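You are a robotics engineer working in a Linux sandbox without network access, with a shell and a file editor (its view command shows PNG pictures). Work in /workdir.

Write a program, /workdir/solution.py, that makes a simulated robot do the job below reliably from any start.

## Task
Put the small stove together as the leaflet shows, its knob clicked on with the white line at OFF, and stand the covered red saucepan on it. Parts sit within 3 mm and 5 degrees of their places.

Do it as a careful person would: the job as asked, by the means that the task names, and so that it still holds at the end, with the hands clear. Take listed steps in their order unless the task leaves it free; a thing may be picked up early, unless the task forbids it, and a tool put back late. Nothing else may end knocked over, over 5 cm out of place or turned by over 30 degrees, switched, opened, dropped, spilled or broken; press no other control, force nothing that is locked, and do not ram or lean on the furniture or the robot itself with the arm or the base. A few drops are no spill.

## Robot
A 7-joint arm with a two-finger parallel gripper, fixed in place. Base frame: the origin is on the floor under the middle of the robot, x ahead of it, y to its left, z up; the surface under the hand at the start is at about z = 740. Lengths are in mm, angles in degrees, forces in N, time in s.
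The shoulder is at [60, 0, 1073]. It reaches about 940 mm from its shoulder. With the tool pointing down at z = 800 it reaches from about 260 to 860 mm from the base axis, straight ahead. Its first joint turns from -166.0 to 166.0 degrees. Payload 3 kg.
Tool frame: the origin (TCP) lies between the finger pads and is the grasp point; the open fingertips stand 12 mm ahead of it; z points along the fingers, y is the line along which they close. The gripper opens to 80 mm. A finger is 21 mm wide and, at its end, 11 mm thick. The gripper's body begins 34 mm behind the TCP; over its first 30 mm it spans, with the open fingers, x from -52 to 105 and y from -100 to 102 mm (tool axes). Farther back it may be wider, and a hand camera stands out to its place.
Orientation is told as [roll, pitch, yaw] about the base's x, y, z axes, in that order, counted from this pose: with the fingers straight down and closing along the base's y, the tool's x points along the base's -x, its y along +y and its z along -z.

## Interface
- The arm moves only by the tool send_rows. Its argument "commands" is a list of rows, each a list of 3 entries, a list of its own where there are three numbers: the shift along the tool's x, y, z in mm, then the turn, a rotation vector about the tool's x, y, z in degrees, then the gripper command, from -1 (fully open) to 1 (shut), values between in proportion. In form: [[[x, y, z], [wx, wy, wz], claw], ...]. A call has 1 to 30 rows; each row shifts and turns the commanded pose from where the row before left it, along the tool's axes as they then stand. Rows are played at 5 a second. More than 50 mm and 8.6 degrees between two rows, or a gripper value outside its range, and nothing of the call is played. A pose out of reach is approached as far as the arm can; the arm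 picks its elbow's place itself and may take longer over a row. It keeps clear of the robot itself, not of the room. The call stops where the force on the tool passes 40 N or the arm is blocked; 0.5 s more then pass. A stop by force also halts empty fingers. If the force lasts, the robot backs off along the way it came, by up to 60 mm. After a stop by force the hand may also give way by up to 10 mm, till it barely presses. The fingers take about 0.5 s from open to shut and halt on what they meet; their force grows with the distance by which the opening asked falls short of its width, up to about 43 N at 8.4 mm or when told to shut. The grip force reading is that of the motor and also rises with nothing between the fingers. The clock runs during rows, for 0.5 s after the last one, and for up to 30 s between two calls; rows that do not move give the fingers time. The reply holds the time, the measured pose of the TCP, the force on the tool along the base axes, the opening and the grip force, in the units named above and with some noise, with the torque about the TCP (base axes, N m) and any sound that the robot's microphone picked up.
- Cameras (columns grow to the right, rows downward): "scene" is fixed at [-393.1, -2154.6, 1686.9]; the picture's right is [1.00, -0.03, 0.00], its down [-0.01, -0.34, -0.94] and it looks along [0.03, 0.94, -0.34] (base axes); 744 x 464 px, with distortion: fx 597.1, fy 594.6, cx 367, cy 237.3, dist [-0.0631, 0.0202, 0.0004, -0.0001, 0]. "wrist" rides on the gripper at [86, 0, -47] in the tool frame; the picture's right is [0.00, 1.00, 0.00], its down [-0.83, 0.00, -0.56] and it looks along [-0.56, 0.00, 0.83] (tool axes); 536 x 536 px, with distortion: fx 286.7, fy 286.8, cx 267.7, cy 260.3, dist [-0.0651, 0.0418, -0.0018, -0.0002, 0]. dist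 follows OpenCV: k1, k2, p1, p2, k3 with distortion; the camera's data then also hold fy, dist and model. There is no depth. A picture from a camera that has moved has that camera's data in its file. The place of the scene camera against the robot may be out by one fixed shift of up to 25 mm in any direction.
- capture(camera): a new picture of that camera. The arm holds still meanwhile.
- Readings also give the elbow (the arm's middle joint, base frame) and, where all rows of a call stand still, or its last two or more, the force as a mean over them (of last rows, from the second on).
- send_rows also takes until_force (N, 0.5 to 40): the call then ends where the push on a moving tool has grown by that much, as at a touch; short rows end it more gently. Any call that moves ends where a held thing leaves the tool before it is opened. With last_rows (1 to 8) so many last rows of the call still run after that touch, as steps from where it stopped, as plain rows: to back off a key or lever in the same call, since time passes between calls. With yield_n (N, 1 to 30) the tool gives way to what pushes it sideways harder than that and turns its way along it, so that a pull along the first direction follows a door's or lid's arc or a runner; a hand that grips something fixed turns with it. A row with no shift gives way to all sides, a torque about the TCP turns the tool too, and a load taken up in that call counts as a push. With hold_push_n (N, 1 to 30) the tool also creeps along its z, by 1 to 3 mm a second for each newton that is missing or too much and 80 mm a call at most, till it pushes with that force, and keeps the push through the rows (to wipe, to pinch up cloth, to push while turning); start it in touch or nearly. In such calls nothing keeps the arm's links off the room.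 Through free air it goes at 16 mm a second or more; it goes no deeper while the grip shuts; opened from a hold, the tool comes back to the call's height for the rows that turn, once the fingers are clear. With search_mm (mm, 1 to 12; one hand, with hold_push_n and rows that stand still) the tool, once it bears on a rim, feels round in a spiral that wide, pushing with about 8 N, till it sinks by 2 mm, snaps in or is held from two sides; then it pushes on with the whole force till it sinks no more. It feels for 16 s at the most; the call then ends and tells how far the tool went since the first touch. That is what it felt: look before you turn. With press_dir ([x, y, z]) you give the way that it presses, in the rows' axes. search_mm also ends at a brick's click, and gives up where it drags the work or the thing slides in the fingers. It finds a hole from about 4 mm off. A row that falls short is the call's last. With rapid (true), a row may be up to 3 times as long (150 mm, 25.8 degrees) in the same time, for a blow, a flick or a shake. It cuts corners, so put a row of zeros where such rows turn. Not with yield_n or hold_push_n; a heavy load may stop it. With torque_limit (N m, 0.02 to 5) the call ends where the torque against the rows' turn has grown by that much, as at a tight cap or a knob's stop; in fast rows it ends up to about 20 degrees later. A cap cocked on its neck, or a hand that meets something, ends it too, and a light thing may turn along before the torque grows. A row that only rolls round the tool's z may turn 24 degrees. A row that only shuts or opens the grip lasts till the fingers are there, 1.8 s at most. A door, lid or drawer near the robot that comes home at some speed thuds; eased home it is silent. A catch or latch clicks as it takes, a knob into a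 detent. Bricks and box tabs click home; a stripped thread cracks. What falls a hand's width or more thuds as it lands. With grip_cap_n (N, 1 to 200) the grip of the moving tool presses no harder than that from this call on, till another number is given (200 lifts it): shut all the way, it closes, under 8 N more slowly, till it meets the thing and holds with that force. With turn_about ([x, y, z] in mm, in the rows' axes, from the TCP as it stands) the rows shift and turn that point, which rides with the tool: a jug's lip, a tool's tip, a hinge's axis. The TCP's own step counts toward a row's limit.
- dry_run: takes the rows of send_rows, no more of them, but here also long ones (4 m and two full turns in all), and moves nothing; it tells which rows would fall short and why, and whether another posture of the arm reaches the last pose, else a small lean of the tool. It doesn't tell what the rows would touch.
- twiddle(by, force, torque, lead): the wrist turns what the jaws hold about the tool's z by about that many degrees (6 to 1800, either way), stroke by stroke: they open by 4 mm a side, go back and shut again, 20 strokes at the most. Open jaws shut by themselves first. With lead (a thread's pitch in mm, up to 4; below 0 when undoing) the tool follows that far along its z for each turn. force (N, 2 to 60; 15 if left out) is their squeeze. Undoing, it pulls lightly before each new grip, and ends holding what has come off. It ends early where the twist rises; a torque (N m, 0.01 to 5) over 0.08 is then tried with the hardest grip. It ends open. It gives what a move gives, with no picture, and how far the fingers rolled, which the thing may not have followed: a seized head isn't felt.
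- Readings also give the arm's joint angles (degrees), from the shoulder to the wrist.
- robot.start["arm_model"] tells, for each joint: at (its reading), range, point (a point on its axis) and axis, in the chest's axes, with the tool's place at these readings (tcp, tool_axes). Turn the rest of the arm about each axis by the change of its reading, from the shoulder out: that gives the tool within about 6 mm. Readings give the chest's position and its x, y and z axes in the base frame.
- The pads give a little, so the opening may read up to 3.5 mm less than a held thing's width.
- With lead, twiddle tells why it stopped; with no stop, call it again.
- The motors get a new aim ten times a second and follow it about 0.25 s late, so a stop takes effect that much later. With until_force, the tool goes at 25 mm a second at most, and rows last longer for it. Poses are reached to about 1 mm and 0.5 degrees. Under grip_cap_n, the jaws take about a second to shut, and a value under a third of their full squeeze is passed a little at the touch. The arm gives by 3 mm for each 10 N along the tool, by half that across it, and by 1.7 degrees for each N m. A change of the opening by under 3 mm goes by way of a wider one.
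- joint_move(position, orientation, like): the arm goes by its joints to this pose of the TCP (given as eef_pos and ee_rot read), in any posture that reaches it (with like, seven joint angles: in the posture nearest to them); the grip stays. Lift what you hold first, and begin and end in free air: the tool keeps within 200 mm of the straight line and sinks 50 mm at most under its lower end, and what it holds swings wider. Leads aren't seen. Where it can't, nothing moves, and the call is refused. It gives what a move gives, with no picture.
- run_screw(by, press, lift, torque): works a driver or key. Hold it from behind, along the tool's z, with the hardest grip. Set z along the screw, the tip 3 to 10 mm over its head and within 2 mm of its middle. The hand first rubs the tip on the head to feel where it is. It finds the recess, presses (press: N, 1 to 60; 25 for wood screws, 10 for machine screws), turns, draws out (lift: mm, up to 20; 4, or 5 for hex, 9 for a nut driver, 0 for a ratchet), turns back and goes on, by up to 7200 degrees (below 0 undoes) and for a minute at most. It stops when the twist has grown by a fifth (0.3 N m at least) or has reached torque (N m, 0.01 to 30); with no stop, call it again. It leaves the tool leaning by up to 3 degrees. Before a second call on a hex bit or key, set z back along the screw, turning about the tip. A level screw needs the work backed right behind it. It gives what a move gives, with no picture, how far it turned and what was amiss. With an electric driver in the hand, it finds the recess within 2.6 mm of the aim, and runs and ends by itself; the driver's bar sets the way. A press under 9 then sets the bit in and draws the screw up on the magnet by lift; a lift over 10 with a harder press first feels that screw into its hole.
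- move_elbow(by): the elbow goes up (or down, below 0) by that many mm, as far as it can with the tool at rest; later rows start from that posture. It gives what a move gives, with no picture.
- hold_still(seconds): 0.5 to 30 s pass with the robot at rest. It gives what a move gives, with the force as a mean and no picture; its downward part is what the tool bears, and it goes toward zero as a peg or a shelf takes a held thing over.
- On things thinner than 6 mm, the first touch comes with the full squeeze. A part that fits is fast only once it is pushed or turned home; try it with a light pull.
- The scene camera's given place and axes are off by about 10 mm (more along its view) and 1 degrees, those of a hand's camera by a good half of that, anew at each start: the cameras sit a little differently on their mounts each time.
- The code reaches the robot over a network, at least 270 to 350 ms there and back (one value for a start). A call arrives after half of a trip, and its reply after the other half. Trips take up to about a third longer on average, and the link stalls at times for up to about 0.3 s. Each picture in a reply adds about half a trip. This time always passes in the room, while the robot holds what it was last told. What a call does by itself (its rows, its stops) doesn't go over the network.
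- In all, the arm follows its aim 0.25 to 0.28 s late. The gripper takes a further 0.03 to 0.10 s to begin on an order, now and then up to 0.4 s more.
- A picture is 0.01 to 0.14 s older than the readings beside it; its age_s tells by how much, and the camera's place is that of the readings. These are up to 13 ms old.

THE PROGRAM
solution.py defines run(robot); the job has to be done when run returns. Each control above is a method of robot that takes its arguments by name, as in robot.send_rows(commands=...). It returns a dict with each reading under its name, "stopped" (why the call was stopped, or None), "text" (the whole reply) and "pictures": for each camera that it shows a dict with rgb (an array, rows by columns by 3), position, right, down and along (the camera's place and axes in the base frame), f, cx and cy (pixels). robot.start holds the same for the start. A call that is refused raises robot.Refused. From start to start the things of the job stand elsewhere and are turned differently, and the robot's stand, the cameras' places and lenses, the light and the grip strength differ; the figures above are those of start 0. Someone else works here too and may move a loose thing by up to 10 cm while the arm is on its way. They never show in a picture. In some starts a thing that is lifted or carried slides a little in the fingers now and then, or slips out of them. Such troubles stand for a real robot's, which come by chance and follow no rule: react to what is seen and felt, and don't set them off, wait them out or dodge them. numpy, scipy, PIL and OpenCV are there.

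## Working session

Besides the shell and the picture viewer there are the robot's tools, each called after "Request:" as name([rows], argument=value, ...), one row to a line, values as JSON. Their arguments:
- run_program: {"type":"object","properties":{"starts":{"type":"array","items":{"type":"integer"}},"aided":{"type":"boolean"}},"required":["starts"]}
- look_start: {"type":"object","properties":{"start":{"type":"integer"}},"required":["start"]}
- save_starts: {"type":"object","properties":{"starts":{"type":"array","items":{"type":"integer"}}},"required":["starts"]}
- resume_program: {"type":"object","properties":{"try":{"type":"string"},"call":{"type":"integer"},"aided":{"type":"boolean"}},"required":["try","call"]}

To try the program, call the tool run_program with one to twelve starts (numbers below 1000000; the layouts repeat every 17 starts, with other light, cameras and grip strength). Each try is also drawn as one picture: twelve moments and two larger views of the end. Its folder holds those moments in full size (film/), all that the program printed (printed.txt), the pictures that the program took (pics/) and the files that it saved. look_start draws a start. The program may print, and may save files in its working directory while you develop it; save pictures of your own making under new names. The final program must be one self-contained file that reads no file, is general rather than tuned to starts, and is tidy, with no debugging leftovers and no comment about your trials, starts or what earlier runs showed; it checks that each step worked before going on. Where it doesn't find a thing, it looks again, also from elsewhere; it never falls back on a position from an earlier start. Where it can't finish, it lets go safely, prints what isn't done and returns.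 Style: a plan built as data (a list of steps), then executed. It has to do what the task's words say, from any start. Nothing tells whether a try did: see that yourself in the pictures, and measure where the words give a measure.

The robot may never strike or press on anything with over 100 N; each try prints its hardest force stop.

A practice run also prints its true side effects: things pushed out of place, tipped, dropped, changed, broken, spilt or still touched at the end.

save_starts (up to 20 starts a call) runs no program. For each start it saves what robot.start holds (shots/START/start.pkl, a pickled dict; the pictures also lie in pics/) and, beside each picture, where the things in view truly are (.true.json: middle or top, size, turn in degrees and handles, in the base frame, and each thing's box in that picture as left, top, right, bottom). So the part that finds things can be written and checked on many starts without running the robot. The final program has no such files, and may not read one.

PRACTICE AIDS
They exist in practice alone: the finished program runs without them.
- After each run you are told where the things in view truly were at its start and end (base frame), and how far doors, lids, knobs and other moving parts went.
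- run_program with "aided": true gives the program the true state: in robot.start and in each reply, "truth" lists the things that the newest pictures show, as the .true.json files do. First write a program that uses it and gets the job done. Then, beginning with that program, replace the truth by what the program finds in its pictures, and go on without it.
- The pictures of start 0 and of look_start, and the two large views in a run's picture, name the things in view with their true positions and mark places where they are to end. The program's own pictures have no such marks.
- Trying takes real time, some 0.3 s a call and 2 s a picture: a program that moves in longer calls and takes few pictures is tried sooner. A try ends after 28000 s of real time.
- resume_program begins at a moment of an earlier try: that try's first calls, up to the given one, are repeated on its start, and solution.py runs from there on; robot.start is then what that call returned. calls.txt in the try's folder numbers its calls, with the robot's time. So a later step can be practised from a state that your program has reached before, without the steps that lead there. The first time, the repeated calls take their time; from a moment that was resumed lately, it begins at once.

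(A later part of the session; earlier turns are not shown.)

```bash
cd /workdir; cat src/a_geometry.py src/b_parts.py
```

```text
"""Assembles the tea burner of the leaflet and stands the covered saucepan on it.

Lengths are in mm, angles in degrees, forces in N.  A pose is a 4 x 4 matrix.
The frame of a part has its origin under its middle and z along its axis.
"""
from contextlib import suppress
from dataclasses import dataclass, replace
from functools import cache
from heapq import heappop, heappush
from itertools import combinations, islice, product

import cv2
import numpy as np
from scipy.optimize import least_squares
from scipy.spatial.transform import Rotation

TABLE = 740.0
BOARD = TABLE + 6.0
UP = np.array([0.0, 0.0, 1.0])


class Trouble(Exception):
    """A step did not work out."""


# ---------------------------------------------------------------- poses

def shift(x=0.0, y=0.0, z=0.0):
    pose = np.eye(4)
    pose[:3, 3] = x, y, z
    return pose


def turn(x=0.0, y=0.0, z=0.0):
    """The pose of a rotation vector."""
    pose = np.eye(4)
    pose[:3, :3] = cv2.Rodrigues(np.radians([x, y, z]))[0]
    return pose


def rotation_vector(pose):
    return Rotation.from_matrix(pose[:3, :3]).as_rotvec(degrees=True)


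def inverse(pose):
    return np.linalg.inv(pose)


def apply(pose, points):
    return np.asarray(points, float) @ pose[:3, :3].T + pose[:3, 3]


def unit(vectors):
    return vectors / (np.linalg.norm(vectors, axis=-1, keepdims=True) + 1e-12)


def wrap(angle, period=360.0):
    return (angle + period / 2) % period - period / 2


def bearing(vector):
    return np.degrees(np.arctan2(vector[1], vector[0]))


def heading(pose):
    return bearing(pose[:3, 0])


def lean(pose):
    return np.degrees(np.arccos(np.clip(pose[2, 2], -1, 1)))


def upright(pose):
    return shift(*pose[:3, 3]) @ turn(z=heading(pose))


def apart(a, b):
    return np.linalg.norm(a[:3, 3] - b[:3, 3])


def angle_between(a, b):
    return np.linalg.norm(rotation_vector(inverse(a) @ b))


def around(count):
    """Unit vectors, evenly spread round the z axis."""
    angles = np.arange(count) * 2 * np.pi / count
    return np.c_[np.cos(angles), np.sin(angles), np.zeros(count)]


# ---------------------------------------------------------------- shapes

class Box:
    def __init__(self, x, y, z, yaw=0.0):
        self.frame = turn(z=yaw)
        self.low, self.high = np.array([x, y, z], float).T

    def corners(self):
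        return apply(self.frame, list(product(*zip(self.low, self.high))))

    def edges(self):
        corners = self.corners()
        return [(corners[i], corners[j]) for i, j in combinations(range(8), 2) if i ^ j in (1, 2, 4)]

    def distance(self, points):
        local = points @ self.frame[:3, :3]
        excess = np.maximum(self.low - local, local - self.high)
        return np.linalg.norm(np.maximum(excess, 0), axis=-1) + np.minimum(excess.max(-1), 0)

    def hides(self, points, eye):
        """Which of the points the box hides from the eye."""
        start, way = points @ self.frame[:3, :3], (eye - points) @ self.frame[:3, :3] + 1e-9
        a, b = (self.low + 1 - start) / way, (self.high - 1 - start) / way
        return np.minimum(a, b).max(1).clip(0) < np.maximum(a, b).min(1).clip(None, 1)

    def surface(self, step):
        ticks = [np.linspace(a, b, int((b - a) / step) + 2) for a, b in zip(self.low, self.high)]
        grid = np.array(list(product(*ticks)))
        return apply(self.frame, grid[((grid == self.low) | (grid == self.high)).any(1)])


class Shape:
    """A turned profile of (radius, height) corners and boxes, with the edges that show in a picture.

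    circles are (radius, height), walls pairs of those, lines pairs of points, rods pairs of (point, radius).
    It looks the same after a turn by its period (0 if it is round).  A rounded shape shows its silhouette only.
    """
    CELL = 0.25
    MARGIN = 40.0

    def __init__(self, profile, circles=(), walls=(), boxes=(), lines=(), rods=(), period=0.0, rounded=False):
        self.profile = np.array(profile, float)
        self.circles, self.walls, self.boxes, self.lines, self.rods = circles, walls, boxes, lines, rods
        self.period, self.rounded = period, rounded
        self.radius, self.height = self.profile.max(0)
        corners = np.vstack([[self.radius, 0, self.height]] + [box.corners() for box in boxes])
        self.span = np.hypot(corners[:, 0], corners[:, 1]).max()
        self.top = corners[:, 2].max()
        size = np.array([self.height + 2 * self.MARGIN, self.radius + self.MARGIN]) / self.CELL
        section = np.zeros(size.astype(int), np.uint8)
        cv2.fillPoly(section, [np.round((self.profile + [0, self.MARGIN]) / self.CELL * 16).astype(np.int32)], 1, shift=4)
        outside, inside = (cv2.distanceTransform(mask, cv2.DIST_L2, 5) for mask in (1 - section, section))
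        self.gaps = (outside - inside) * self.CELL

    def profile_distance(self, points):
        rows, columns = self.gaps.shape
        column = np.hypot(points[..., 0], points[..., 1]) / self.CELL + 0.5
        row = (points[..., 2] + self.MARGIN) / self.CELL + 0.5
        return self.gaps[row.clip(0, rows - 1).astype(int), column.clip(0, columns - 1).astype(int)]

    def distance(self, points):
        return np.min([self.profile_distance(points)] + [box.distance(points) for box in self.boxes], axis=0)

    def contains(self, points):
        inside = self.profile_distance(points) < -0.4
        for box in self.boxes:
            local = points @ box.frame[:3, :3]
            inside = inside | ((local > box.low + 0.3) & (local < box.high - 0.3)).all(-1)
        return inside

    def surface(self, step):
        rims = [around(int(6.3 * radius / step) + 4) * radius + UP * height for radius, height in self.profile]
        return np.vstack(rims + [box.surface(step) for box in self.boxes])

    def hides(self, points, eye):
        """Which of the points the shape hides from the eye (all in the shape's frame)."""
        sight = unit(eye - points)
        nearest = np.maximum(-((points - UP * self.top / 2) * sight).sum(1), 0)
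        size = np.hypot(self.span, self.top / 2)
        first = np.maximum(nearest - size, 1.2)
        depths = first[:, None] + (nearest + size - first)[:, None] * np.linspace(0, 1, 70) ** 1.3
        return self.contains(points[:, None] + depths[..., None] * sight[:, None]).any(1)

    def outline(self, eye, step):
        """Points on the edges seen from the eye, and the directions of the edges there."""
        points, ways, lines = [], [], list(self.lines)
        for radius, height in self.circles:
            rim = around(int(np.clip(6.3 * radius / step, 16, 120)))
            points.append(rim * radius + UP * height)
            ways.append(np.cross(UP, rim))
        for (r0, z0), (r1, z1) in self.walls:
            cosine = (r0 + (r1 - r0) / (z1 - z0) * (eye[2] - z0)) / max(np.hypot(*eye[:2]), 1e-6)
            if abs(cosine) < 0.9:
                for side in (1, -1):
                    out = turn(z=bearing(eye) + side * np.degrees(np.arccos(cosine)))[:3, 0]
                    lines.append((out * r0 + UP * z0, out * r1 + UP * z1))
        for (start, r0), (end, r1) in self.rods:
            out = unit(np.cross(np.subtract(end, start), eye - start))
            lines += [(start + side * r0 * out, end + side * r1 * out) for side in (1, -1)]
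        for start, end in np.array(lines, float):
            count = int(np.clip(np.linalg.norm(end - start) / step, 2, 40))
            points.append(start + (np.arange(count)[:, None] + 1) / (count + 1) * (end - start))
            ways.append(np.tile(unit(end - start), (count, 1)))
        points, ways = np.vstack(points), np.vstack(ways)
        seen = ~self.hides(points, eye)
        if self.rounded:
            seen &= ~self.hides(points, 2 * points - eye)
        return points[seen], ways[seen]


# ---------------------------------------------------------------- the things of the job

def turned(profile, edges, walls, **more):
    """A shape whose visible circles and walls are given by the numbers of its profile's corners."""
    return Shape(profile, [profile[i] for i in edges], [(profile[i], profile[i + 1]) for i in walls], **more)


def edges_of(boxes, shortest, above=0.0):
    return [(a, b) for box in boxes for a, b in box.edges()
            if np.linalg.norm(b - a) > shortest and max(a[2], b[2]) > above]


# The stove's frame lies on the board under the burner tube, x to the stove's back.
DECK = 75.0
SPINDLE_PLACE = shift(-123.0, -82.0, DECK)
STOVE_BODY = Box((-155, 105), (-120, 120), (0, DECK))
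STOVE_INLET = Box((58, 72), (-141, -120), (35, 55))
WORK_BOARD = Box((-215, 155), (-420, 420), (-6, 0))

TUBE = turned([(0, 0), (13.8, 0), (13.8, 19.5), (11.8, 22), (9.4, 22), (9.4, 14), (0, 14)], (1, 2, 3, 4), (1,))
SPINDLE = turned([(0, 0), (11.8, 0), (11.8, 2.2), (2.8, 2.2), (2.8, 13.5), (0, 14)], (1, 2, 3), (3,))
TRAY = turned([(15, 0), (70, 0), (76, 14), (73.4, 14), (67.7, 3), (15, 3)], (2, 3, 4, 5), ())
BASE = turned([(14.8, 0), (21, 0), (21, 20), (29, 20), (29, 30), (25.3, 30), (24.6, 23), (7.8, 23), (7.8, 19),
               (14.8, 19)], (1, 3, 4, 5, 6, 7), (1, 3))
RING = turned([(13, 0), (23.5, 0), (23.5, 6), (29, 6), (29, 16.2), (22.8, 20.1), (13, 19.2)], (3, 4, 5, 6), (3,))
CAP = turned([(0, 0), (10.7, 0), (10.7, 5.4), (16.2, 5.4), (16.2, 13.9), (14.8, 15.2), (0, 16)], (1, 3, 4, 5), (1, 3),
             rounded=True)

SUPPORT_BARS = [Box(x, (-2.2, 2.2), z, yaw) for yaw in (0, 90, 180, 270)
                for x, z in (((32.4, 86.4), (54.8, 64)), ((79.4, 86.4), (12, 54.8)))]
SUPPORT = turned([(77.9, 0), (84.9, 0), (84.9, 12), (77.9, 12)], (0, 1, 2, 3), (), period=90,
                 boxes=SUPPORT_BARS, lines=edges_of(SUPPORT_BARS, 6))

KNOB_RIDGE = Box((-14.4, 14.4), (-4.9, 4.9), (14, 28))
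KNOB_LINE = Box((0.3, 14.6), (-1.45, 1.45), (28.3, 28.4))
KNOB = turned([(0, 0), (15.8, 0.6), (15.8, 14.3), (0, 14.3)], (1, 2), (1,), period=360, boxes=[KNOB_RIDGE],
              lines=edges_of([KNOB_RIDGE], 2, above=20) + edges_of([KNOB_LINE], 2, above=28.35))

PAN = turned([(0, 0), (52, 0), (56.2, 5), (62, 69.5), (59.8, 69.5), (53.7, 3.5), (0, 3.5)], (3, 4, 5), (2,), period=360,
             boxes=[Box((62, 177), (-5, 5), (63, 69))], rods=[(((82, 0, 61), 8.0), ((170, 0, 71.5), 9.6))])
LID = turned([(0, 0), (57, 0), (57, 7), (64, 7), (64, 9), (35, 17), (6, 20), (6, 25), (12.6, 25), (12.6, 35.3),
              (11, 36.6), (0, 37)], (4, 8, 9), (8,))


def patch(radii, height):
    return np.vstack([around(16) * radius + UP * height for radius in radii])


def strip(start, end):
    return np.linspace(start, end, 12)


@dataclass(eq=False)
class Part:
    """A loose part: the circles (radii, height) by which it is found and the colours of spots on it."""
    name: str
    shape: Shape
    rims: tuple
    colours: tuple
    steepest: float = 18.0


PARTS = {part.name: part for part in (
    Part("drip tray", TRAY, ((76, 73.4), 14), (("pale", patch((25, 45, 60), 3)),), 6.0),
    Part("burner base", BASE, ((29, 25.3, 7.8), 29), (("pale", patch((12, 17, 27), 28)),)),
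    Part("flame ring", RING, ((29, 13), 17), (("brass", patch((16, 21, 26), 19)),)),
    Part("burner cap", CAP, ((16.3,), 14), (("black", patch((4, 8, 13), 15.5)),), 24.0),
    Part("pan support", SUPPORT, ((77.9, 84.9), 9),
         (("black", patch((80.5, 82.5), 12)),
          ("black", np.vstack([apply(turn(z=yaw), strip((36, 0, 64), (84, 0, 64))) for yaw in (0, 90, 180, 270)]))), 6.0),
    Part("knob", KNOB, ((15.8,), 11),
         (("black", patch((10, 13), 14)), ("pale", strip((3, 0, 28.4), (12, 0, 28.4))),
          ("black", strip((-12, 0, 28.3), (-3, 0, 28.3))))),
    Part("saucepan", PAN, ((62, 59.8), 69.5),
         (("pale", patch((15, 30, 45), 69.5)), ("black", strip((90, 0, 62), (170, 0, 72)))), 4.0),
    Part("lid", LID, ((64,), 9), (("red", patch((25, 40, 55), 15)), ("black", patch((4, 8), 37))), 6.0),
)}
SHAPES = {"burner tube": TUBE, "spindle": SPINDLE, **{name: part.shape for name, part in PARTS.items()}}
```

```bash
cd /workdir; cat src/c_vision.py src/d_search.py
```

```text
# ---------------------------------------------------------------- pictures

def finger_boxes(opening):
    """Both fingers in the tool frame: the pad, the bend and the root of each."""
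    half = opening / 2
    sections = ((10.5, (0, 11), (-9, 12)), (10.5, (2, 18), (-22, -9)), (10.5, (8, 26), (-38, -22)))
    return [Box((-width, width), sorted(side * (half + y) for y in across), z)
            for side in (1, -1) for width, across, z in sections]


class Mount:
    """How far the hand camera sits off its stated place."""

    def __init__(self):
        self.error = np.eye(4)


class Picture:
    STATED_MOUNT = shift(85.75, 0, -47.3) @ turn(y=-34.2) @ turn(z=90)

    def __init__(self, data, opening, mount):
        self.mount, self.opening = mount, opening
        self.rgb = np.ascontiguousarray(data["rgb"], np.uint8)
        self.stated = shift(*data["position"])
        left, _, right = np.linalg.svd(np.array([data["right"], data["down"], data["along"]], float).T)
        self.stated[:3, :3] = left @ right
        self.focal = np.array([data["f"], data.get("fy", data["f"])], float)
        self.centre = np.array([data["cx"], data["cy"]], float)
        self.distortion = np.array(data.get("dist", np.zeros(5)), float)
        self.tool = self.stated @ inverse(self.STATED_MOUNT)
        self.free = self.mask_hand()
        self.carried = []
        self.balanced = (self.rgb / self.white()).astype(np.float32)
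        self.tones = cv2.GaussianBlur(np.sqrt(0.85 * self.balanced + 0.02), (0, 0), 0.6)

    @property
    def pose(self):
        return self.stated @ self.mount.error

    @property
    def eye(self):
        return self.pose[:3, 3]

    def white(self):
        """The colour that pale grey things have in this picture."""
        colours = self.rgb[::4, ::4].reshape(-1, 3).astype(float)
        most, least = colours.max(1), colours.min(1)
        pale = colours[(least > 0.7 * most) & (most > 60) & (most < 245)]
        return np.median(pale, axis=0) if len(pale) > 100 else np.full(3, 150.0)

    def mask_hand(self):
        mask = np.ones(self.rgb.shape[:2], np.uint8)
        for box in finger_boxes(self.opening):
            cv2.fillConvexPoly(mask, cv2.convexHull(self.project(apply(self.tool, box.corners())).astype(np.int32)), 0)
        mask[-45:] = 0
        uncertain = np.array_equal(self.mount.error, np.eye(4))
        size = 51 if uncertain else 7
        return cv2.erode(mask, np.ones((size, size), np.uint8)) > 0

    def project(self, points):
        pose = self.pose
        local = (points - pose[:3, 3]) @ pose[:3, :3]
        depth = np.maximum(local[..., 2], 1e-3)
        x, y = (local[..., 0] / depth).clip(-2, 2), (local[..., 1] / depth).clip(-2, 2)
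        k1, k2, p1, p2, k3 = self.distortion
        r2 = x * x + y * y
        gain = 1 + r2 * (k1 + r2 * (k2 + r2 * k3))
        return np.stack([x * gain + 2 * p1 * x * y + p2 * (r2 + 2 * x * x),
                         y * gain + 2 * p2 * x * y + p1 * (r2 + 2 * y * y)], -1) * self.focal + self.centre

    def rays(self, pixels):
        """Unit directions in the camera's frame."""
        flat = ((pixels - self.centre) / self.focal).reshape(-1, 1, 2)
        flat = cv2.undistortPoints(flat, np.eye(3), self.distortion).reshape(-1, 2)
        return unit(np.c_[flat, np.ones(len(flat))])

    def shows(self, pixels):
        rows, columns = self.free.shape
        u, v = pixels[..., 0], pixels[..., 1]
        inside = (u > 2) & (u < columns - 3) & (v > 2) & (v < rows - 3)
        return inside & self.free[v.clip(0, rows - 1).astype(int), u.clip(0, columns - 1).astype(int)]

    def sees(self, places, screens=()):
        """Which places are in view.  screens are the (shape, pose) of things that may stand in the way."""
        seen = self.shows(self.project(places))
        for screen, frame in [*screens, *self.carried]:
            if seen.any():
                seen[seen] = ~screen.hides(apply(inverse(frame), places[seen]), apply(inverse(frame), self.eye))
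        return seen

    def sample(self, pixels, image=None):
        """Colours at a two-dimensional array of pixels."""
        pixels = pixels.astype(np.float32)
        return cv2.remap(self.tones if image is None else image, pixels[..., 0], pixels[..., 1],
                         cv2.INTER_LINEAR, borderMode=cv2.BORDER_REPLICATE)


def ramp(values, low, high):
    return np.clip((values - low) / (high - low), 0, 1)


def tint(name, colours):
    """How well white-balanced colours answer to the name, from 0 to 1."""
    hue, saturation, value = np.moveaxis(cv2.cvtColor(colours, cv2.COLOR_RGB2HSV), -1, 0)
    if name == "black":
        return ramp(value, 0.7, 0.4) * ramp(saturation * value, 0.14, 0.07)
    if name == "pale":
        return ramp(value, 0.35, 0.55) * ramp(saturation, 0.42, 0.28)
    if name == "brass":
        return ramp(abs(hue - 41), 13, 8) * ramp(saturation, 0.3, 0.5)
    return ramp(abs(wrap(hue - 2)), 15, 9) * ramp(saturation, 0.3, 0.5)


def calibrate(pictures, mount):
    """Finds the camera's mounting error from features that several pictures share.

    Returns the places of those features.
    """
    sift = cv2.SIFT_create(contrastThreshold=0.012)
    features = []
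    for picture in pictures:
        grey = cv2.cvtColor(picture.rgb, cv2.COLOR_RGB2GRAY)
        keys, descriptors = sift.detectAndCompute(grey, picture.free.astype(np.uint8))
        if len(keys) > 10:
            features.append((picture, picture.rays(np.array([key.pt for key in keys]) - 0.25), descriptors))
    matches = []
    for (a, rays_a, keys_a), (b, rays_b, keys_b) in combinations(features, 2):
        for best, second in cv2.BFMatcher().knnMatch(keys_a, keys_b, k=2):
            if best.distance < 0.8 * second.distance:
                matches.append((a.stated, rays_a[best.queryIdx], b.stated, rays_b[best.trainIdx]))
    if len(matches) < 100:
        raise Trouble("too little shows in the pictures to calibrate the camera")
    pose_a, ray_a, pose_b, ray_b = (np.array(column) for column in zip(*matches))

    def crossing(x):
        error = shift(*x[:3]) @ turn(*x[3:])
        a, b = pose_a @ error, pose_b @ error
        way_a, way_b = np.einsum("nij,nj->ni", a[:, :3, :3], ray_a), np.einsum("nij,nj->ni", b[:, :3, :3], ray_b)
        normal, base = np.cross(way_a, way_b), b[:, :3, 3] - a[:, :3, 3]
        size = np.linalg.norm(normal, axis=1) + 1e-9
        depth_a, depth_b = ((np.cross(base, way) * normal).sum(1) / size ** 2 for way in (way_b, way_a))
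        miss = (base * normal).sum(1) / size / (np.hypot(depth_a, depth_b) + 1e-9) * pictures[0].focal[0]
        places = a[:, :3, 3] + way_a * depth_a[:, None]
        sound = (np.minimum(depth_a, depth_b) > 80) & (size > 0.1) & (abs(places[:, 2] - TABLE - 130) < 145)
        return miss, places, sound

    x = np.zeros(6)
    for limit in (14.0, 5.0, 2.0, 1.0):
        miss, places, sound = crossing(x)
        sound &= abs(miss) < limit
        x = least_squares(lambda x: np.r_[crossing(x)[0][sound], 0.02 * x], x, loss="cauchy", f_scale=limit / 4).x
    if sound.sum() < 80:
        raise Trouble("the pictures do not agree on the camera's place")
    mount.error = shift(*x[:3]) @ turn(*x[3:])
    for picture in pictures:
        picture.free = picture.mask_hand()
    return crossing(x)[1][sound]


# ---------------------------------------------------------------- fitting shapes to pictures

PROFILE_STEP = 0.5
EDGE_CONTRAST = 0.03
RANDOM = np.random.default_rng(0)


def nudged(shape, pose, change):
    """The pose after a shift and a turn about the shape's middle, both in its own frame."""
    middle = shift(z=shape.height / 2)
    return pose @ middle @ shift(*change[:3]) @ turn(*change[3:]) @ inverse(middle)


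def edge_profiles(shape, pose, pictures, screens, reach):
    """Edge strength across each visible edge point, and how far a change of pose moves the point across."""
    ticks = np.arange(-reach - PROFILE_STEP, reach + PROFILE_STEP * 1.5, PROFILE_STEP)
    profiles, slopes = [np.zeros((0, len(ticks) - 2))], [np.zeros((0, 6))]
    for picture in pictures:
        eye = apply(inverse(pose), picture.eye)
        points, ways = shape.outline(eye, 3.0 * np.linalg.norm(eye) / picture.focal[0])
        places = apply(pose, points)
        pixels = picture.project(places)
        seen = picture.sees(places, screens)
        if seen.sum() < 6:
            continue
        points, ways, pixels = points[seen], ways[seen], pixels[seen]
        along = unit(picture.project(apply(pose, points + 0.05 * ways)) - pixels)
        across = along[:, ::-1] * [1, -1]
        line = pixels[:, None] + ticks[:, None] * across[:, None]
        before, after = (picture.sample(line + side * along[:, None]) for side in (-0.8, 0.8))
        rise = np.linalg.norm((before + after)[:, 2:] - (before + after)[:, :-2], axis=-1) / 2
        skew = np.linalg.norm(after - before, axis=-1)[:, 1:-1] / 1.6
        profiles.append(np.maximum(rise - skew, 0))
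        moved = [picture.project(apply(nudged(shape, pose, 0.05 * change), points)) for change in np.eye(6)]
        slopes.append(np.stack([((after - pixels) * across).sum(1) / 0.05 for after in moved], 1))
    return np.vstack(profiles), np.vstack(slopes)


def ridges(profiles, blur):
    """Marks the places of the edges in the profiles, nearly regardless of their contrast."""
    peak = profiles >= cv2.dilate(profiles, np.ones((1, 3), np.uint8))
    marks = peak * profiles ** 2 / (profiles ** 2 + EDGE_CONTRAST ** 2)
    widest = int(2.5 * blur / PROFILE_STEP)
    padded = np.pad(marks, ((0, 0), (widest, widest)))
    return np.max([padded[:, widest + k:widest + k + marks.shape[1]] * np.exp(-0.5 * (k * PROFILE_STEP / blur) ** 2)
                   for k in range(-widest, widest + 1)], axis=0)


@dataclass
class Fit:
    pose: np.ndarray
    score: float = 0.0
    points: int = 0
    colour: float = 0.0


def fit(shape, guess, pictures, spread, screens=()):
    """Fits the shape's edges to the pictures.

    spread is how far the guess may be out along and about its x, y and z.
    The score is the share of the edges that the pictures bear out.
    """
    spread = np.array(spread, float) * [1, 1, 1, 1, 1, bool(shape.period)]
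    change = np.zeros(6)
    for scale, blur in ((1.0, 1.6), (0.4, 1.0)):
        reach = 30 * scale
        profiles, slopes = edge_profiles(shape, nudged(shape, guess, change), pictures, screens, reach)
        if len(profiles) < 15:
            return Fit(guess)
        some = slice(None, None, len(profiles) // 500 + 1)
        marks, slopes = ridges(profiles[some], blur), slopes[some]
        best = np.zeros((1, 6))
        for count, size in ((3000, 0.6), (1000, 0.25), (600, 0.1)):
            trials = best[RANDOM.integers(len(best), size=count)] + RANDOM.normal(size=(count, 6)) * spread * scale * size
            trials = np.vstack([best, trials])
            index = np.rint((trials @ slopes.T + reach) / PROFILE_STEP).astype(int).clip(0, marks.shape[1] - 1)
            merit = marks[np.arange(len(marks)), index].mean(1)
            merit -= 0.01 * (((change + trials) / (spread + 1e-9)) ** 2).sum(1)
            best = trials[np.argsort(-merit)[:12]]
        change += best[0]
    for blur in (1.2, 0.8, 0.8):
        reach = 4.0
        profiles, slopes = edge_profiles(shape, nudged(shape, guess, change), pictures, screens, reach)
        if len(profiles) < 15:
            return Fit(guess)
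        rows = np.arange(len(profiles))
        ticks = np.arange(profiles.shape[1]) * PROFILE_STEP - reach
        merit = ridges(profiles, 0.1) * np.exp(-0.5 * (ticks / blur) ** 2)
        index = merit[:, 1:-1].argmax(1) + 1
        left, top, right = (profiles[rows, index + k] for k in (-1, 0, 1))
        offset = ticks[index] + PROFILE_STEP * ((right - left) / (2 * (2 * top - left - right) + 1e-9)).clip(-0.5, 0.5)
        weight = merit[rows, index]
        stiffness = 4.0 / (spread + 1e-4) ** 2
        change += np.linalg.solve((slopes.T * weight) @ slopes + np.diag(stiffness),
                                  (slopes.T * weight) @ offset - stiffness * change)
    return Fit(nudged(shape, guess, change), float(weight.mean()), len(weight))


# ---------------------------------------------------------------- searching

class Plan:
    """The pictures redrawn as one view from above of a level area."""

    def __init__(self, pictures, frame, half_size, cell, screens=()):
        self.frame, self.cell = frame, cell
        y, x = np.meshgrid(*(np.arange(-half, half + cell / 2, cell) for half in half_size[::-1]))
        self.places = apply(frame, np.stack([x, y, np.zeros_like(x)], -1))
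        self.views = []
        for picture in pictures:
            sight = picture.eye - self.places
            distance = np.linalg.norm(sight, axis=-1)
            weight = picture.sees(self.places, screens) * (sight[..., 2] / distance) ** 4 * (300 / distance) ** 2
            if weight.any():
                self.views.append((picture, picture.project(self.places), weight.astype(np.float32)))
        self.weight = sum(weight for _, _, weight in self.views) + np.full(x.shape, 1e-3, np.float32)

    def mean(self, measure):
        total = sum(weight * measure(picture, pixels) for picture, pixels, weight in self.views)
        return total / self.weight

    def tint(self, name):
        return self.mean(lambda picture, pixels: tint(name, picture.sample(pixels, picture.balanced)))

    def roundness(self, radii):
        """How much of circles of these radii shows round each place."""
        def directions(picture, pixels):
            tones = picture.sample(pixels)
            gx, gy = (cv2.Sobel(tones, -1, dx, 1 - dx, scale=0.25) for dx in (0, 1))
            return ((gx + 1j * gy) ** 2).sum(-1) / ((gx ** 2 + gy ** 2).sum(-1) + 0.07 ** 2)

        edges = self.mean(directions)
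        offsets = self.offsets(max(radii) + 4)
        kernel = sum(np.exp(-0.5 * ((abs(offsets) - radius) / 1.2) ** 2) / radius ** 0.5 for radius in radii)
        kernel = kernel / kernel.sum() * np.exp(2j * np.angle(offsets))
        return self.correlate(edges.real, kernel.real) + self.correlate(edges.imag, kernel.imag)

    def offsets(self, half_size):
        ticks = np.arange(-int(half_size / self.cell), int(half_size / self.cell) + 1) * self.cell
        return ticks[:, None] + 1j * ticks

    @staticmethod
    def correlate(values, kernel):
        return cv2.filter2D(np.float32(values), -1, np.float32(kernel), borderType=cv2.BORDER_CONSTANT)

    def peaks(self, values, count, least):
        """The places of the highest local maxima."""
        tops = (values >= cv2.dilate(values, np.ones((9, 9), np.uint8))) & (values > max(least, 0.3 * values.max()))
        return self.places[tops][np.argsort(-values[tops])[:count]]


def find_board(pictures):
    """The rough frame of the stove, from the white board that it stands on; None if that does not show."""
    plan = Plan(pictures, shift(300, 0, BOARD), (900, 1200), 6.0)
    pale = (2 * plan.tint("pale") - 1) * (plan.weight > 0.01)
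    best = (0.45, None)
    for yaw in np.arange(-90, 90, 1.5):
        local = plan.offsets(500) * np.exp(-1j * np.radians(yaw))
        beyond = np.maximum(abs(local.real) - 185, abs(local.imag) - 420)
        inner, outer = (beyond < 0) & (beyond > -60), (beyond > 0) & (beyond < 40)
        match = plan.correlate(pale, (inner / inner.sum() - outer / outer.sum()) / 2)
        if match.max() > best[0]:
            best = (match.max(), shift(*plan.places.reshape(-1, 3)[match.argmax()]) @ turn(z=yaw))
    frame = best[1]
    if frame is None:
        return None
    return frame @ turn(z=0 if frame[:3, 0] @ frame[:3, 3] > 0 else 180) @ shift(x=30)


def best_views(pictures, pose, shape, screens, count=4):
    """The pictures that show a shape at this pose best."""
    spots = apply(pose, around(12) * shape.radius + UP * shape.height)
    worth = [picture.sees(spots, screens).mean() ** 2 / apart(picture.pose, pose) for picture in pictures]
    return [pictures[i] for i in np.argsort(worth)[::-1][:count] if worth[i] > 0]


def find_stove(pictures, rough):
    """The stove's frame, from its burner tube and its spindle; None if they do not show."""
    found = []
    for shape, place, radii, height in ((TUBE, shift(z=DECK), (9.4, 13.8), 21), (SPINDLE, SPINDLE_PLACE, (11.8,), 2)):
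        plan = Plan(pictures, rough @ place @ shift(z=height), (130, 130), 1.0)
        guesses = [shift(*spot - UP * height) for spot in plan.peaks(plan.roundness(radii), 3, 0.05)]
        found.append([fit(shape, guess, best_views(pictures, guess, shape, (), 6), (2, 2, 1, 0, 0, 0)) for guess in guesses])
    span = np.hypot(*SPINDLE_PLACE[:2, 3])
    pairs = [(tube, spindle) for tube, spindle in product(*found)
             if abs(apart(tube.pose, spindle.pose) - span) < 3 and min(tube.score, spindle.score) > 0.25]
    if not pairs:
        return None
    tube, spindle = max(pairs, key=lambda pair: pair[0].score + pair[1].score)
    return stove_frame(tube.pose, spindle.pose)


def stove_frame(tube, spindle):
    yaw = bearing(spindle[:3, 3] - tube[:3, 3]) - bearing(SPINDLE_PLACE[:3, 3])
    return shift(*tube[:2, 3], BOARD) @ turn(z=wrap(yaw))


def find_leaflet(spots, stove):
    """The leaflet's stand as (box, pose), from the places of the features on its face."""
    local = apply(inverse(stove), spots)
    local = local[(local[:, 0] > 150) & (local[:, 0] < 520) & (local[:, 2] > 35) & (abs(local[:, 1]) < 400)]
    slope = np.tan(np.radians(29))
    foot, yaw, sides = 180.0, 0.0, (-300, 300)
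    if len(local) > 20:
        feet = local[:, 0] - slope * local[:, 2]
        line = least_squares(lambda x: feet - x[0] - x[1] * local[:, 1], [np.median(feet), 0], loss="cauchy", f_scale=3)
        across = np.percentile(local[abs(line.fun) < 10, 1], [1, 99]) if (abs(line.fun) < 10).sum() > 15 else None
        if across is not None:
            foot, yaw, sides = line.x[0], -np.degrees(line.x[1]), (across[1] - 425, across[0] + 425)
    return Box((0, 150), sides, (-60, 300)), stove @ shift(x=foot) @ turn(z=yaw) @ turn(y=29)


def colour_match(part, pose, pictures, screens):
    """How well the part's worst group of coloured spots shows at this pose."""
    shares = []
    for name, spots in part.colours:
        values = [np.zeros(0)]
        for picture in pictures:
            places = apply(pose, spots)
            seen = picture.sees(places, screens)
            values.append(tint(name, picture.sample(picture.project(places)[None], picture.balanced))[0][seen])
        values = np.concatenate(values)
        if len(values) > 3:
            shares.append(values.mean())
    return float(min(shares, default=0.0))


def merit(result):
    return result.score * (0.2 + result.colour)


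def examine(part, guess, pictures, spread, screens=()):
    result = fit(part.shape, guess, pictures, spread, screens)
    result.colour = colour_match(part, result.pose, pictures, screens)
    return result


def convincing(result):
    return result.score > 0.3 and result.colour > 0.45


def identify(part, guess, pictures, screens):
    """Fits the part round a rough place, whichever way it is turned."""
    yaws = [0]
    if part.shape is KNOB:
        yaws = range(0, 360, 30)
    elif part.shape.period:
        yaws = [max(np.arange(0, part.shape.period, 2.0),
                    key=lambda yaw: colour_match(part, guess @ turn(z=yaw), pictures, screens))]
    spread = np.array([4, 4, 4, part.steepest * 0.7, part.steepest * 0.7, 15 if part.shape is KNOB else 4])
    result = max((examine(part, guess @ turn(z=yaw), pictures, spread, screens) for yaw in yaws), key=merit)
    again = [examine(part, result.pose, pictures, spread * scale, screens) for scale in (0.8, 0.4)]
    return max(result, *again, key=merit)


def search(part, pictures, area, half_size, screens):
    """Fits the part to the likeliest places on a level area; the best first."""
    radii, height = part.rims
    name, spots = part.colours[0]
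    plan = Plan(pictures, area @ shift(z=height), half_size, 1.5, [screen for screen in screens if isinstance(screen[0], Box)])
    if not plan.views:
        return []
    inner, outer = np.hypot(spots[:, 0], spots[:, 1]).min() - 1, np.hypot(spots[:, 0], spots[:, 1]).max() + 1
    ring = (abs(plan.offsets(outer)) >= inner) & (abs(plan.offsets(outer)) <= outer)
    likely = (plan.roundness(radii) + 0.02).clip(0) * plan.correlate(plan.tint(name), ring / ring.sum()) ** 2
    results = []
    for spot in plan.peaks(likely, 4, 0.015):
        guess = shift(*spot - UP * height)
        results.append(identify(part, guess, best_views(pictures, guess, part.shape, screens), screens))
        if results[-1].score > 0.62 and results[-1].colour > 0.75:
            break
    return sorted(results, key=merit, reverse=True)
```

```bash
cd /workdir; cat src/e_arm.py src/f_planning.py
```

```text
# ---------------------------------------------------------------- the arm

SHOULDER = np.array([60.0, 0.0, 1073.0])
DOWN = turn(y=180)
FULLY_OPEN = 80.0
FINGERTIP = 12.0


def wrist_of(tool):
    return apply(tool, [0, 0, -207]) - SHOULDER


def attitude(tool):
    """The tool's lean from straight down, as a rotation vector, and its yaw within the last joint's range."""
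    level = tool @ DOWN
    swing = unit(np.cross(UP, level[:3, 2])) * lean(level)
    middle = bearing(wrist_of(tool)) + 45
    return swing, middle + wrap(heading(turn(*-swing) @ level) - middle)


def stretch(tool):
    wrist = wrist_of(tool)
    along = wrist @ tool[:3, 2]
    return np.hypot(np.linalg.norm(wrist - along * tool[:3, 2]) - 88, along)


def twist(tool):
    """How far the last joint is from the middle of its range."""
    return abs(attitude(tool)[1] - bearing(wrist_of(tool)) - 45)


def reachable(tool):
    return stretch(tool) < 708 and twist(tool) < 155 and np.hypot(*wrist_of(tool)[:2]) > 230


def course(start, end, stride):
    """The poses on the way from start to end, at most a stride apart, setting off and arriving gently."""
    (swing_a, yaw_a), (swing_b, yaw_b) = attitude(start), attitude(end)
    count = int(max(apart(start, end) / stride, np.linalg.norm([*(swing_b - swing_a), yaw_b - yaw_a]) / 7.5)) + 1
    steps = np.ones(count) if stride < 10 or count < 2 else np.r_[1 / 3, 2 / 3, np.ones(count - 1), 2 / 3, 1 / 3]
    return [shift(*start[:3, 3] + t * (end - start)[:3, 3]) @ turn(*swing_a + t * (swing_b - swing_a))
            @ turn(z=yaw_a + t * (yaw_b - yaw_a)) @ DOWN for t in np.cumsum(steps) / steps.sum()]


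def viewpoint(target, towards, tilt, distance):
    """The tool pose from which the camera looks at the target, along a heading and a tilt off straight down."""
    tool = shift(*target) @ turn(z=towards) @ turn(y=-tilt) @ shift(z=distance) @ turn(x=180) @ turn(z=-90)
    tool = tool @ inverse(Picture.STATED_MOUNT)
    for _ in range(80):
        if stretch(tool) > 700:
            tool = shift(*-5 * unit(wrist_of(tool))) @ tool
    return tool


class Arm:
    def __init__(self, robot):
        self.robot = robot
        self.mount = Mount()
        self.bias = np.eye(4)
        self.sounds = ""
        self.read(robot.start)
        self.aim = self.reading
        self.claw = float(np.clip(1 - self.opening / 40, -1, 1))

    @property
    def pose(self):
        """The tool's pose, reckoned as the pictures reckon it."""
        return self.reading @ self.bias

    def read(self, reply):
        self.reading = shift(*reply["eef_pos"])
        self.reading[:3, :3] = Rotation.from_euler("xyz", reply["ee_rot"], degrees=True).as_matrix() @ DOWN[:3, :3]
        self.opening = reply["grip_width"]
        self.force = np.array(reply["contact_force"], float)
        self.sounds += str(reply.get("heard", ""))
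        return reply

    def rows(self, poses):
        """The rows that lead from the present aim through these poses."""
        aims = [self.aim] + [pose @ inverse(self.bias) for pose in poses]
        changes = [inverse(a) @ b for a, b in zip(aims, aims[1:])]
        return [[change[:3, 3].tolist(), rotation_vector(change).tolist(), self.claw] for change in changes]

    def through(self, goals, stride):
        return [pose for a, b in zip([self.aim @ self.bias, *goals], goals) for pose in course(a, b, stride)]

    def play(self, poses, **options):
        """Goes through the poses, one a row.  Returns why the arm was stopped, or None.

        The arm comes to rest a little off its aim, so the aim is reckoned from both the rows and the readings.
        """
        for first in range(0, len(poses), 30):
            some = poses[first:first + 30]
            stopped = self.read(self.robot.send_rows(commands=self.rows(some), **options))["stopped"]
            aim = some[-1] @ inverse(self.bias)
            miss = inverse(aim) @ self.reading
            share = 1.0 if stopped or apart(aim, self.reading) > 5 else 0.35
            self.aim = aim @ shift(*share * miss[:3, 3]) @ turn(*share * rotation_vector(miss))
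            if stopped:
                return stopped
        return None

    def follow(self, goals, stride, **options):
        return self.play(self.through(goals, stride), **options)

    def can_follow(self, *goals):
        legs = [course(a, b, 40.0) for a, b in zip([self.aim @ self.bias, *goals], goals)]
        every = sum(map(len, legs)) // (30 - len(legs)) + 1
        poses = [pose for leg in legs for pose in leg[::-every][::-1]]
        reply = self.robot.dry_run(commands=self.rows(poses))
        if reply.get("would fall short"):
            log("  dry", len(poses), reply["text"])
        return not reply.get("would fall short")

    def move(self, *goals, stride=40.0, **options):
        stopped = self.follow(goals, stride, **options)
        if stopped:
            raise Trouble(f"the arm was stopped: {stopped}")
        if apart(self.pose, goals[-1]) > 12 or angle_between(self.pose, goals[-1]) > 4:
            raise Trouble("the arm fell short of a pose")

    def settle(self, goal, **options):
        """Moves to the goal and takes out what is left of the arm's error."""
        for _ in range(2):
            if apart(self.pose, goal) > 1.1 or angle_between(self.pose, goal) > 1.0:
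                self.move(goal, stride=8.0, **options)
                log("    settle", inverse(goal) @ self.pose)

    def grip(self, opening, **options):
        self.claw = float(np.clip(1 - opening / 40, -1, 1))
        self.play([self.aim @ self.bias], **options)

    def picture(self):
        data = self.robot.capture(camera="wrist")["pictures"]["wrist"]
        picture = Picture(data, self.opening, self.mount)
        self.bias = inverse(self.reading) @ picture.tool
        return picture


# ---------------------------------------------------------------- grasps and free space

HAND = np.vstack([box.surface(9.0) for box in (
    Box((-22, 22), (-102, 102), (-60, -35)), Box((-32, 32), (-102, 102), (-105, -60)),
    Box((-52, -22), (-17, 17), (-85, -38)), Box((22, 75), (-10, 10), (-85, -52)),
    Box((70, 105), (-15, 15), (-66, -31)))] + [Box((-50, 50), (-50, 50), (-280, -105)).surface(20.0)])


@cache
def finger_points(opening):
    return np.vstack([box.surface(4.0) for box in finger_boxes(opening)])


def clearance(points, obstacles):
    """The least distance of the points from the table and the obstacles, counted up to 40 mm."""
    least = np.minimum(40.0, points[:, 2].min() - TABLE)
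    for shape, pose in obstacles:
        local = (points - pose[:3, 3]) @ pose[:3, :3]
        if isinstance(shape, Shape):
            local = local[(abs(local) < max(shape.span, shape.top) + least).all(1)]
        if len(local):
            least = np.minimum(least, shape.distance(local).min())
    return least


def ranked(choices, *costs):
    """Yields (total cost, choice), the cheapest first.  A cost is worked out only once it matters."""
    heap = [(0.0, 0, number) for number in range(len(choices))]
    while heap:
        total, stage, number = heappop(heap)
        if stage == len(costs):
            yield total, choices[number]
        elif (total := total + costs[stage](choices[number])) < np.inf:
            heappush(heap, (total, stage + 1, number))


def strain(tool):
    """What it costs to be near the arm's limits; infinite beyond them."""
    if not reachable(tool):
        return np.inf
    return max(0.0, stretch(tool) - 680) / 20 + (twist(tool) / 150) ** 4 + 0.1 * twist(tool) / 150


def crowding(tool, opening, obstacles):
    """What the nearness of obstacles costs; infinite where the hand does not fit."""
    fingers = clearance(apply(tool, finger_points(round(opening))), obstacles)
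    hand = clearance(apply(tool, HAND), obstacles) if fingers > 0.8 else 0.0
    return np.inf if hand < 3 else max(0.0, 6 - fingers) ** 2 / 8 + max(0.0, 18 - hand) ** 2 / 40


@dataclass(eq=False)
class Grasp:
    """The tool's pose in a part's frame and the way out of it, the width that it holds and the opening with which it comes."""
    pose: np.ndarray
    way_out: np.ndarray
    width: float
    opening: float
    cost: float

    def fits(self, opening):
        """Whether the shut fingers stand as far apart as they do on the part."""
        return max(0.6, self.width - 6) < opening < self.width + 3.5

    def tool(self, place, back=0.0):
        """The tool's pose at the part, or drawn back from it: along the way out at first, then straight up."""
        first = min(back, 25.0)
        return shift(z=back - first) @ place @ shift(*self.way_out * first) @ self.pose


def grasps(spot, yaws, width, opening, tilts=(0, 10, -10, 20, -20, 30, 38), cost=0.0, base=np.eye(4)):
    """Grasps whose pads reach down to a spot, turned about the upright through it and tilted about their closing line."""
    return [Grasp(base @ shift(*spot) @ turn(z=yaw) @ shift(z=FINGERTIP / np.cos(np.radians(tilt))) @ turn(y=tilt) @ DOWN,
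                  base[:3, 2], width, opening, cost + (tilt / 20) ** 2 * (2 if tilt < 0 else 1))
            for yaw in yaws for tilt in tilts]


ALL_ROUND = range(0, 360, 10)
GRASPS = {
    "drip tray": [grasp for yaw in ALL_ROUND
                  for grasp in grasps((0, 0, 0), (90, 270), 2.6, 11, (0,),
                                      base=turn(z=yaw) @ shift(71.6, 0, 8) @ turn(y=24))],
    "burner base": grasps((0, 0, 15), ALL_ROUND, 58, 78) + grasps((0, 0, 21), ALL_ROUND, 58, 72, cost=1.5),
    "flame ring": grasps((0, 0, 7.5), ALL_ROUND, 58, 78) + grasps((0, 0, 8.5), range(0, 360, 5), 58, 70, cost=1.5),
    "burner cap": grasps((0, 0, 7.5), ALL_ROUND, 32.4, 50),
    "pan support": [grasp for yaw in (0, 90, 180, 270) for facing, cost in ((180, 0.0), (0, 2.0))
                    for grasp in grasps((46, 0, 51), (facing,), 4.4, 22, cost=cost, base=turn(z=yaw))],
    "knob": (grasps((0, 0, 16), (0, 180), 11, 28) + grasps((0, 0, 16), (90, 270), 28.8, 44, cost=1.0)
             + grasps((0, 0, 4), ALL_ROUND, 31.6, 48, cost=3.0)),
    "saucepan": grasps((97, 0, 54), (180,), 18, 40) + grasps((97, 0, 54), (0,), 18, 40, cost=1.0),
    "lid": grasps((0, 0, 23), ALL_ROUND, 25.2, 46),
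}
```

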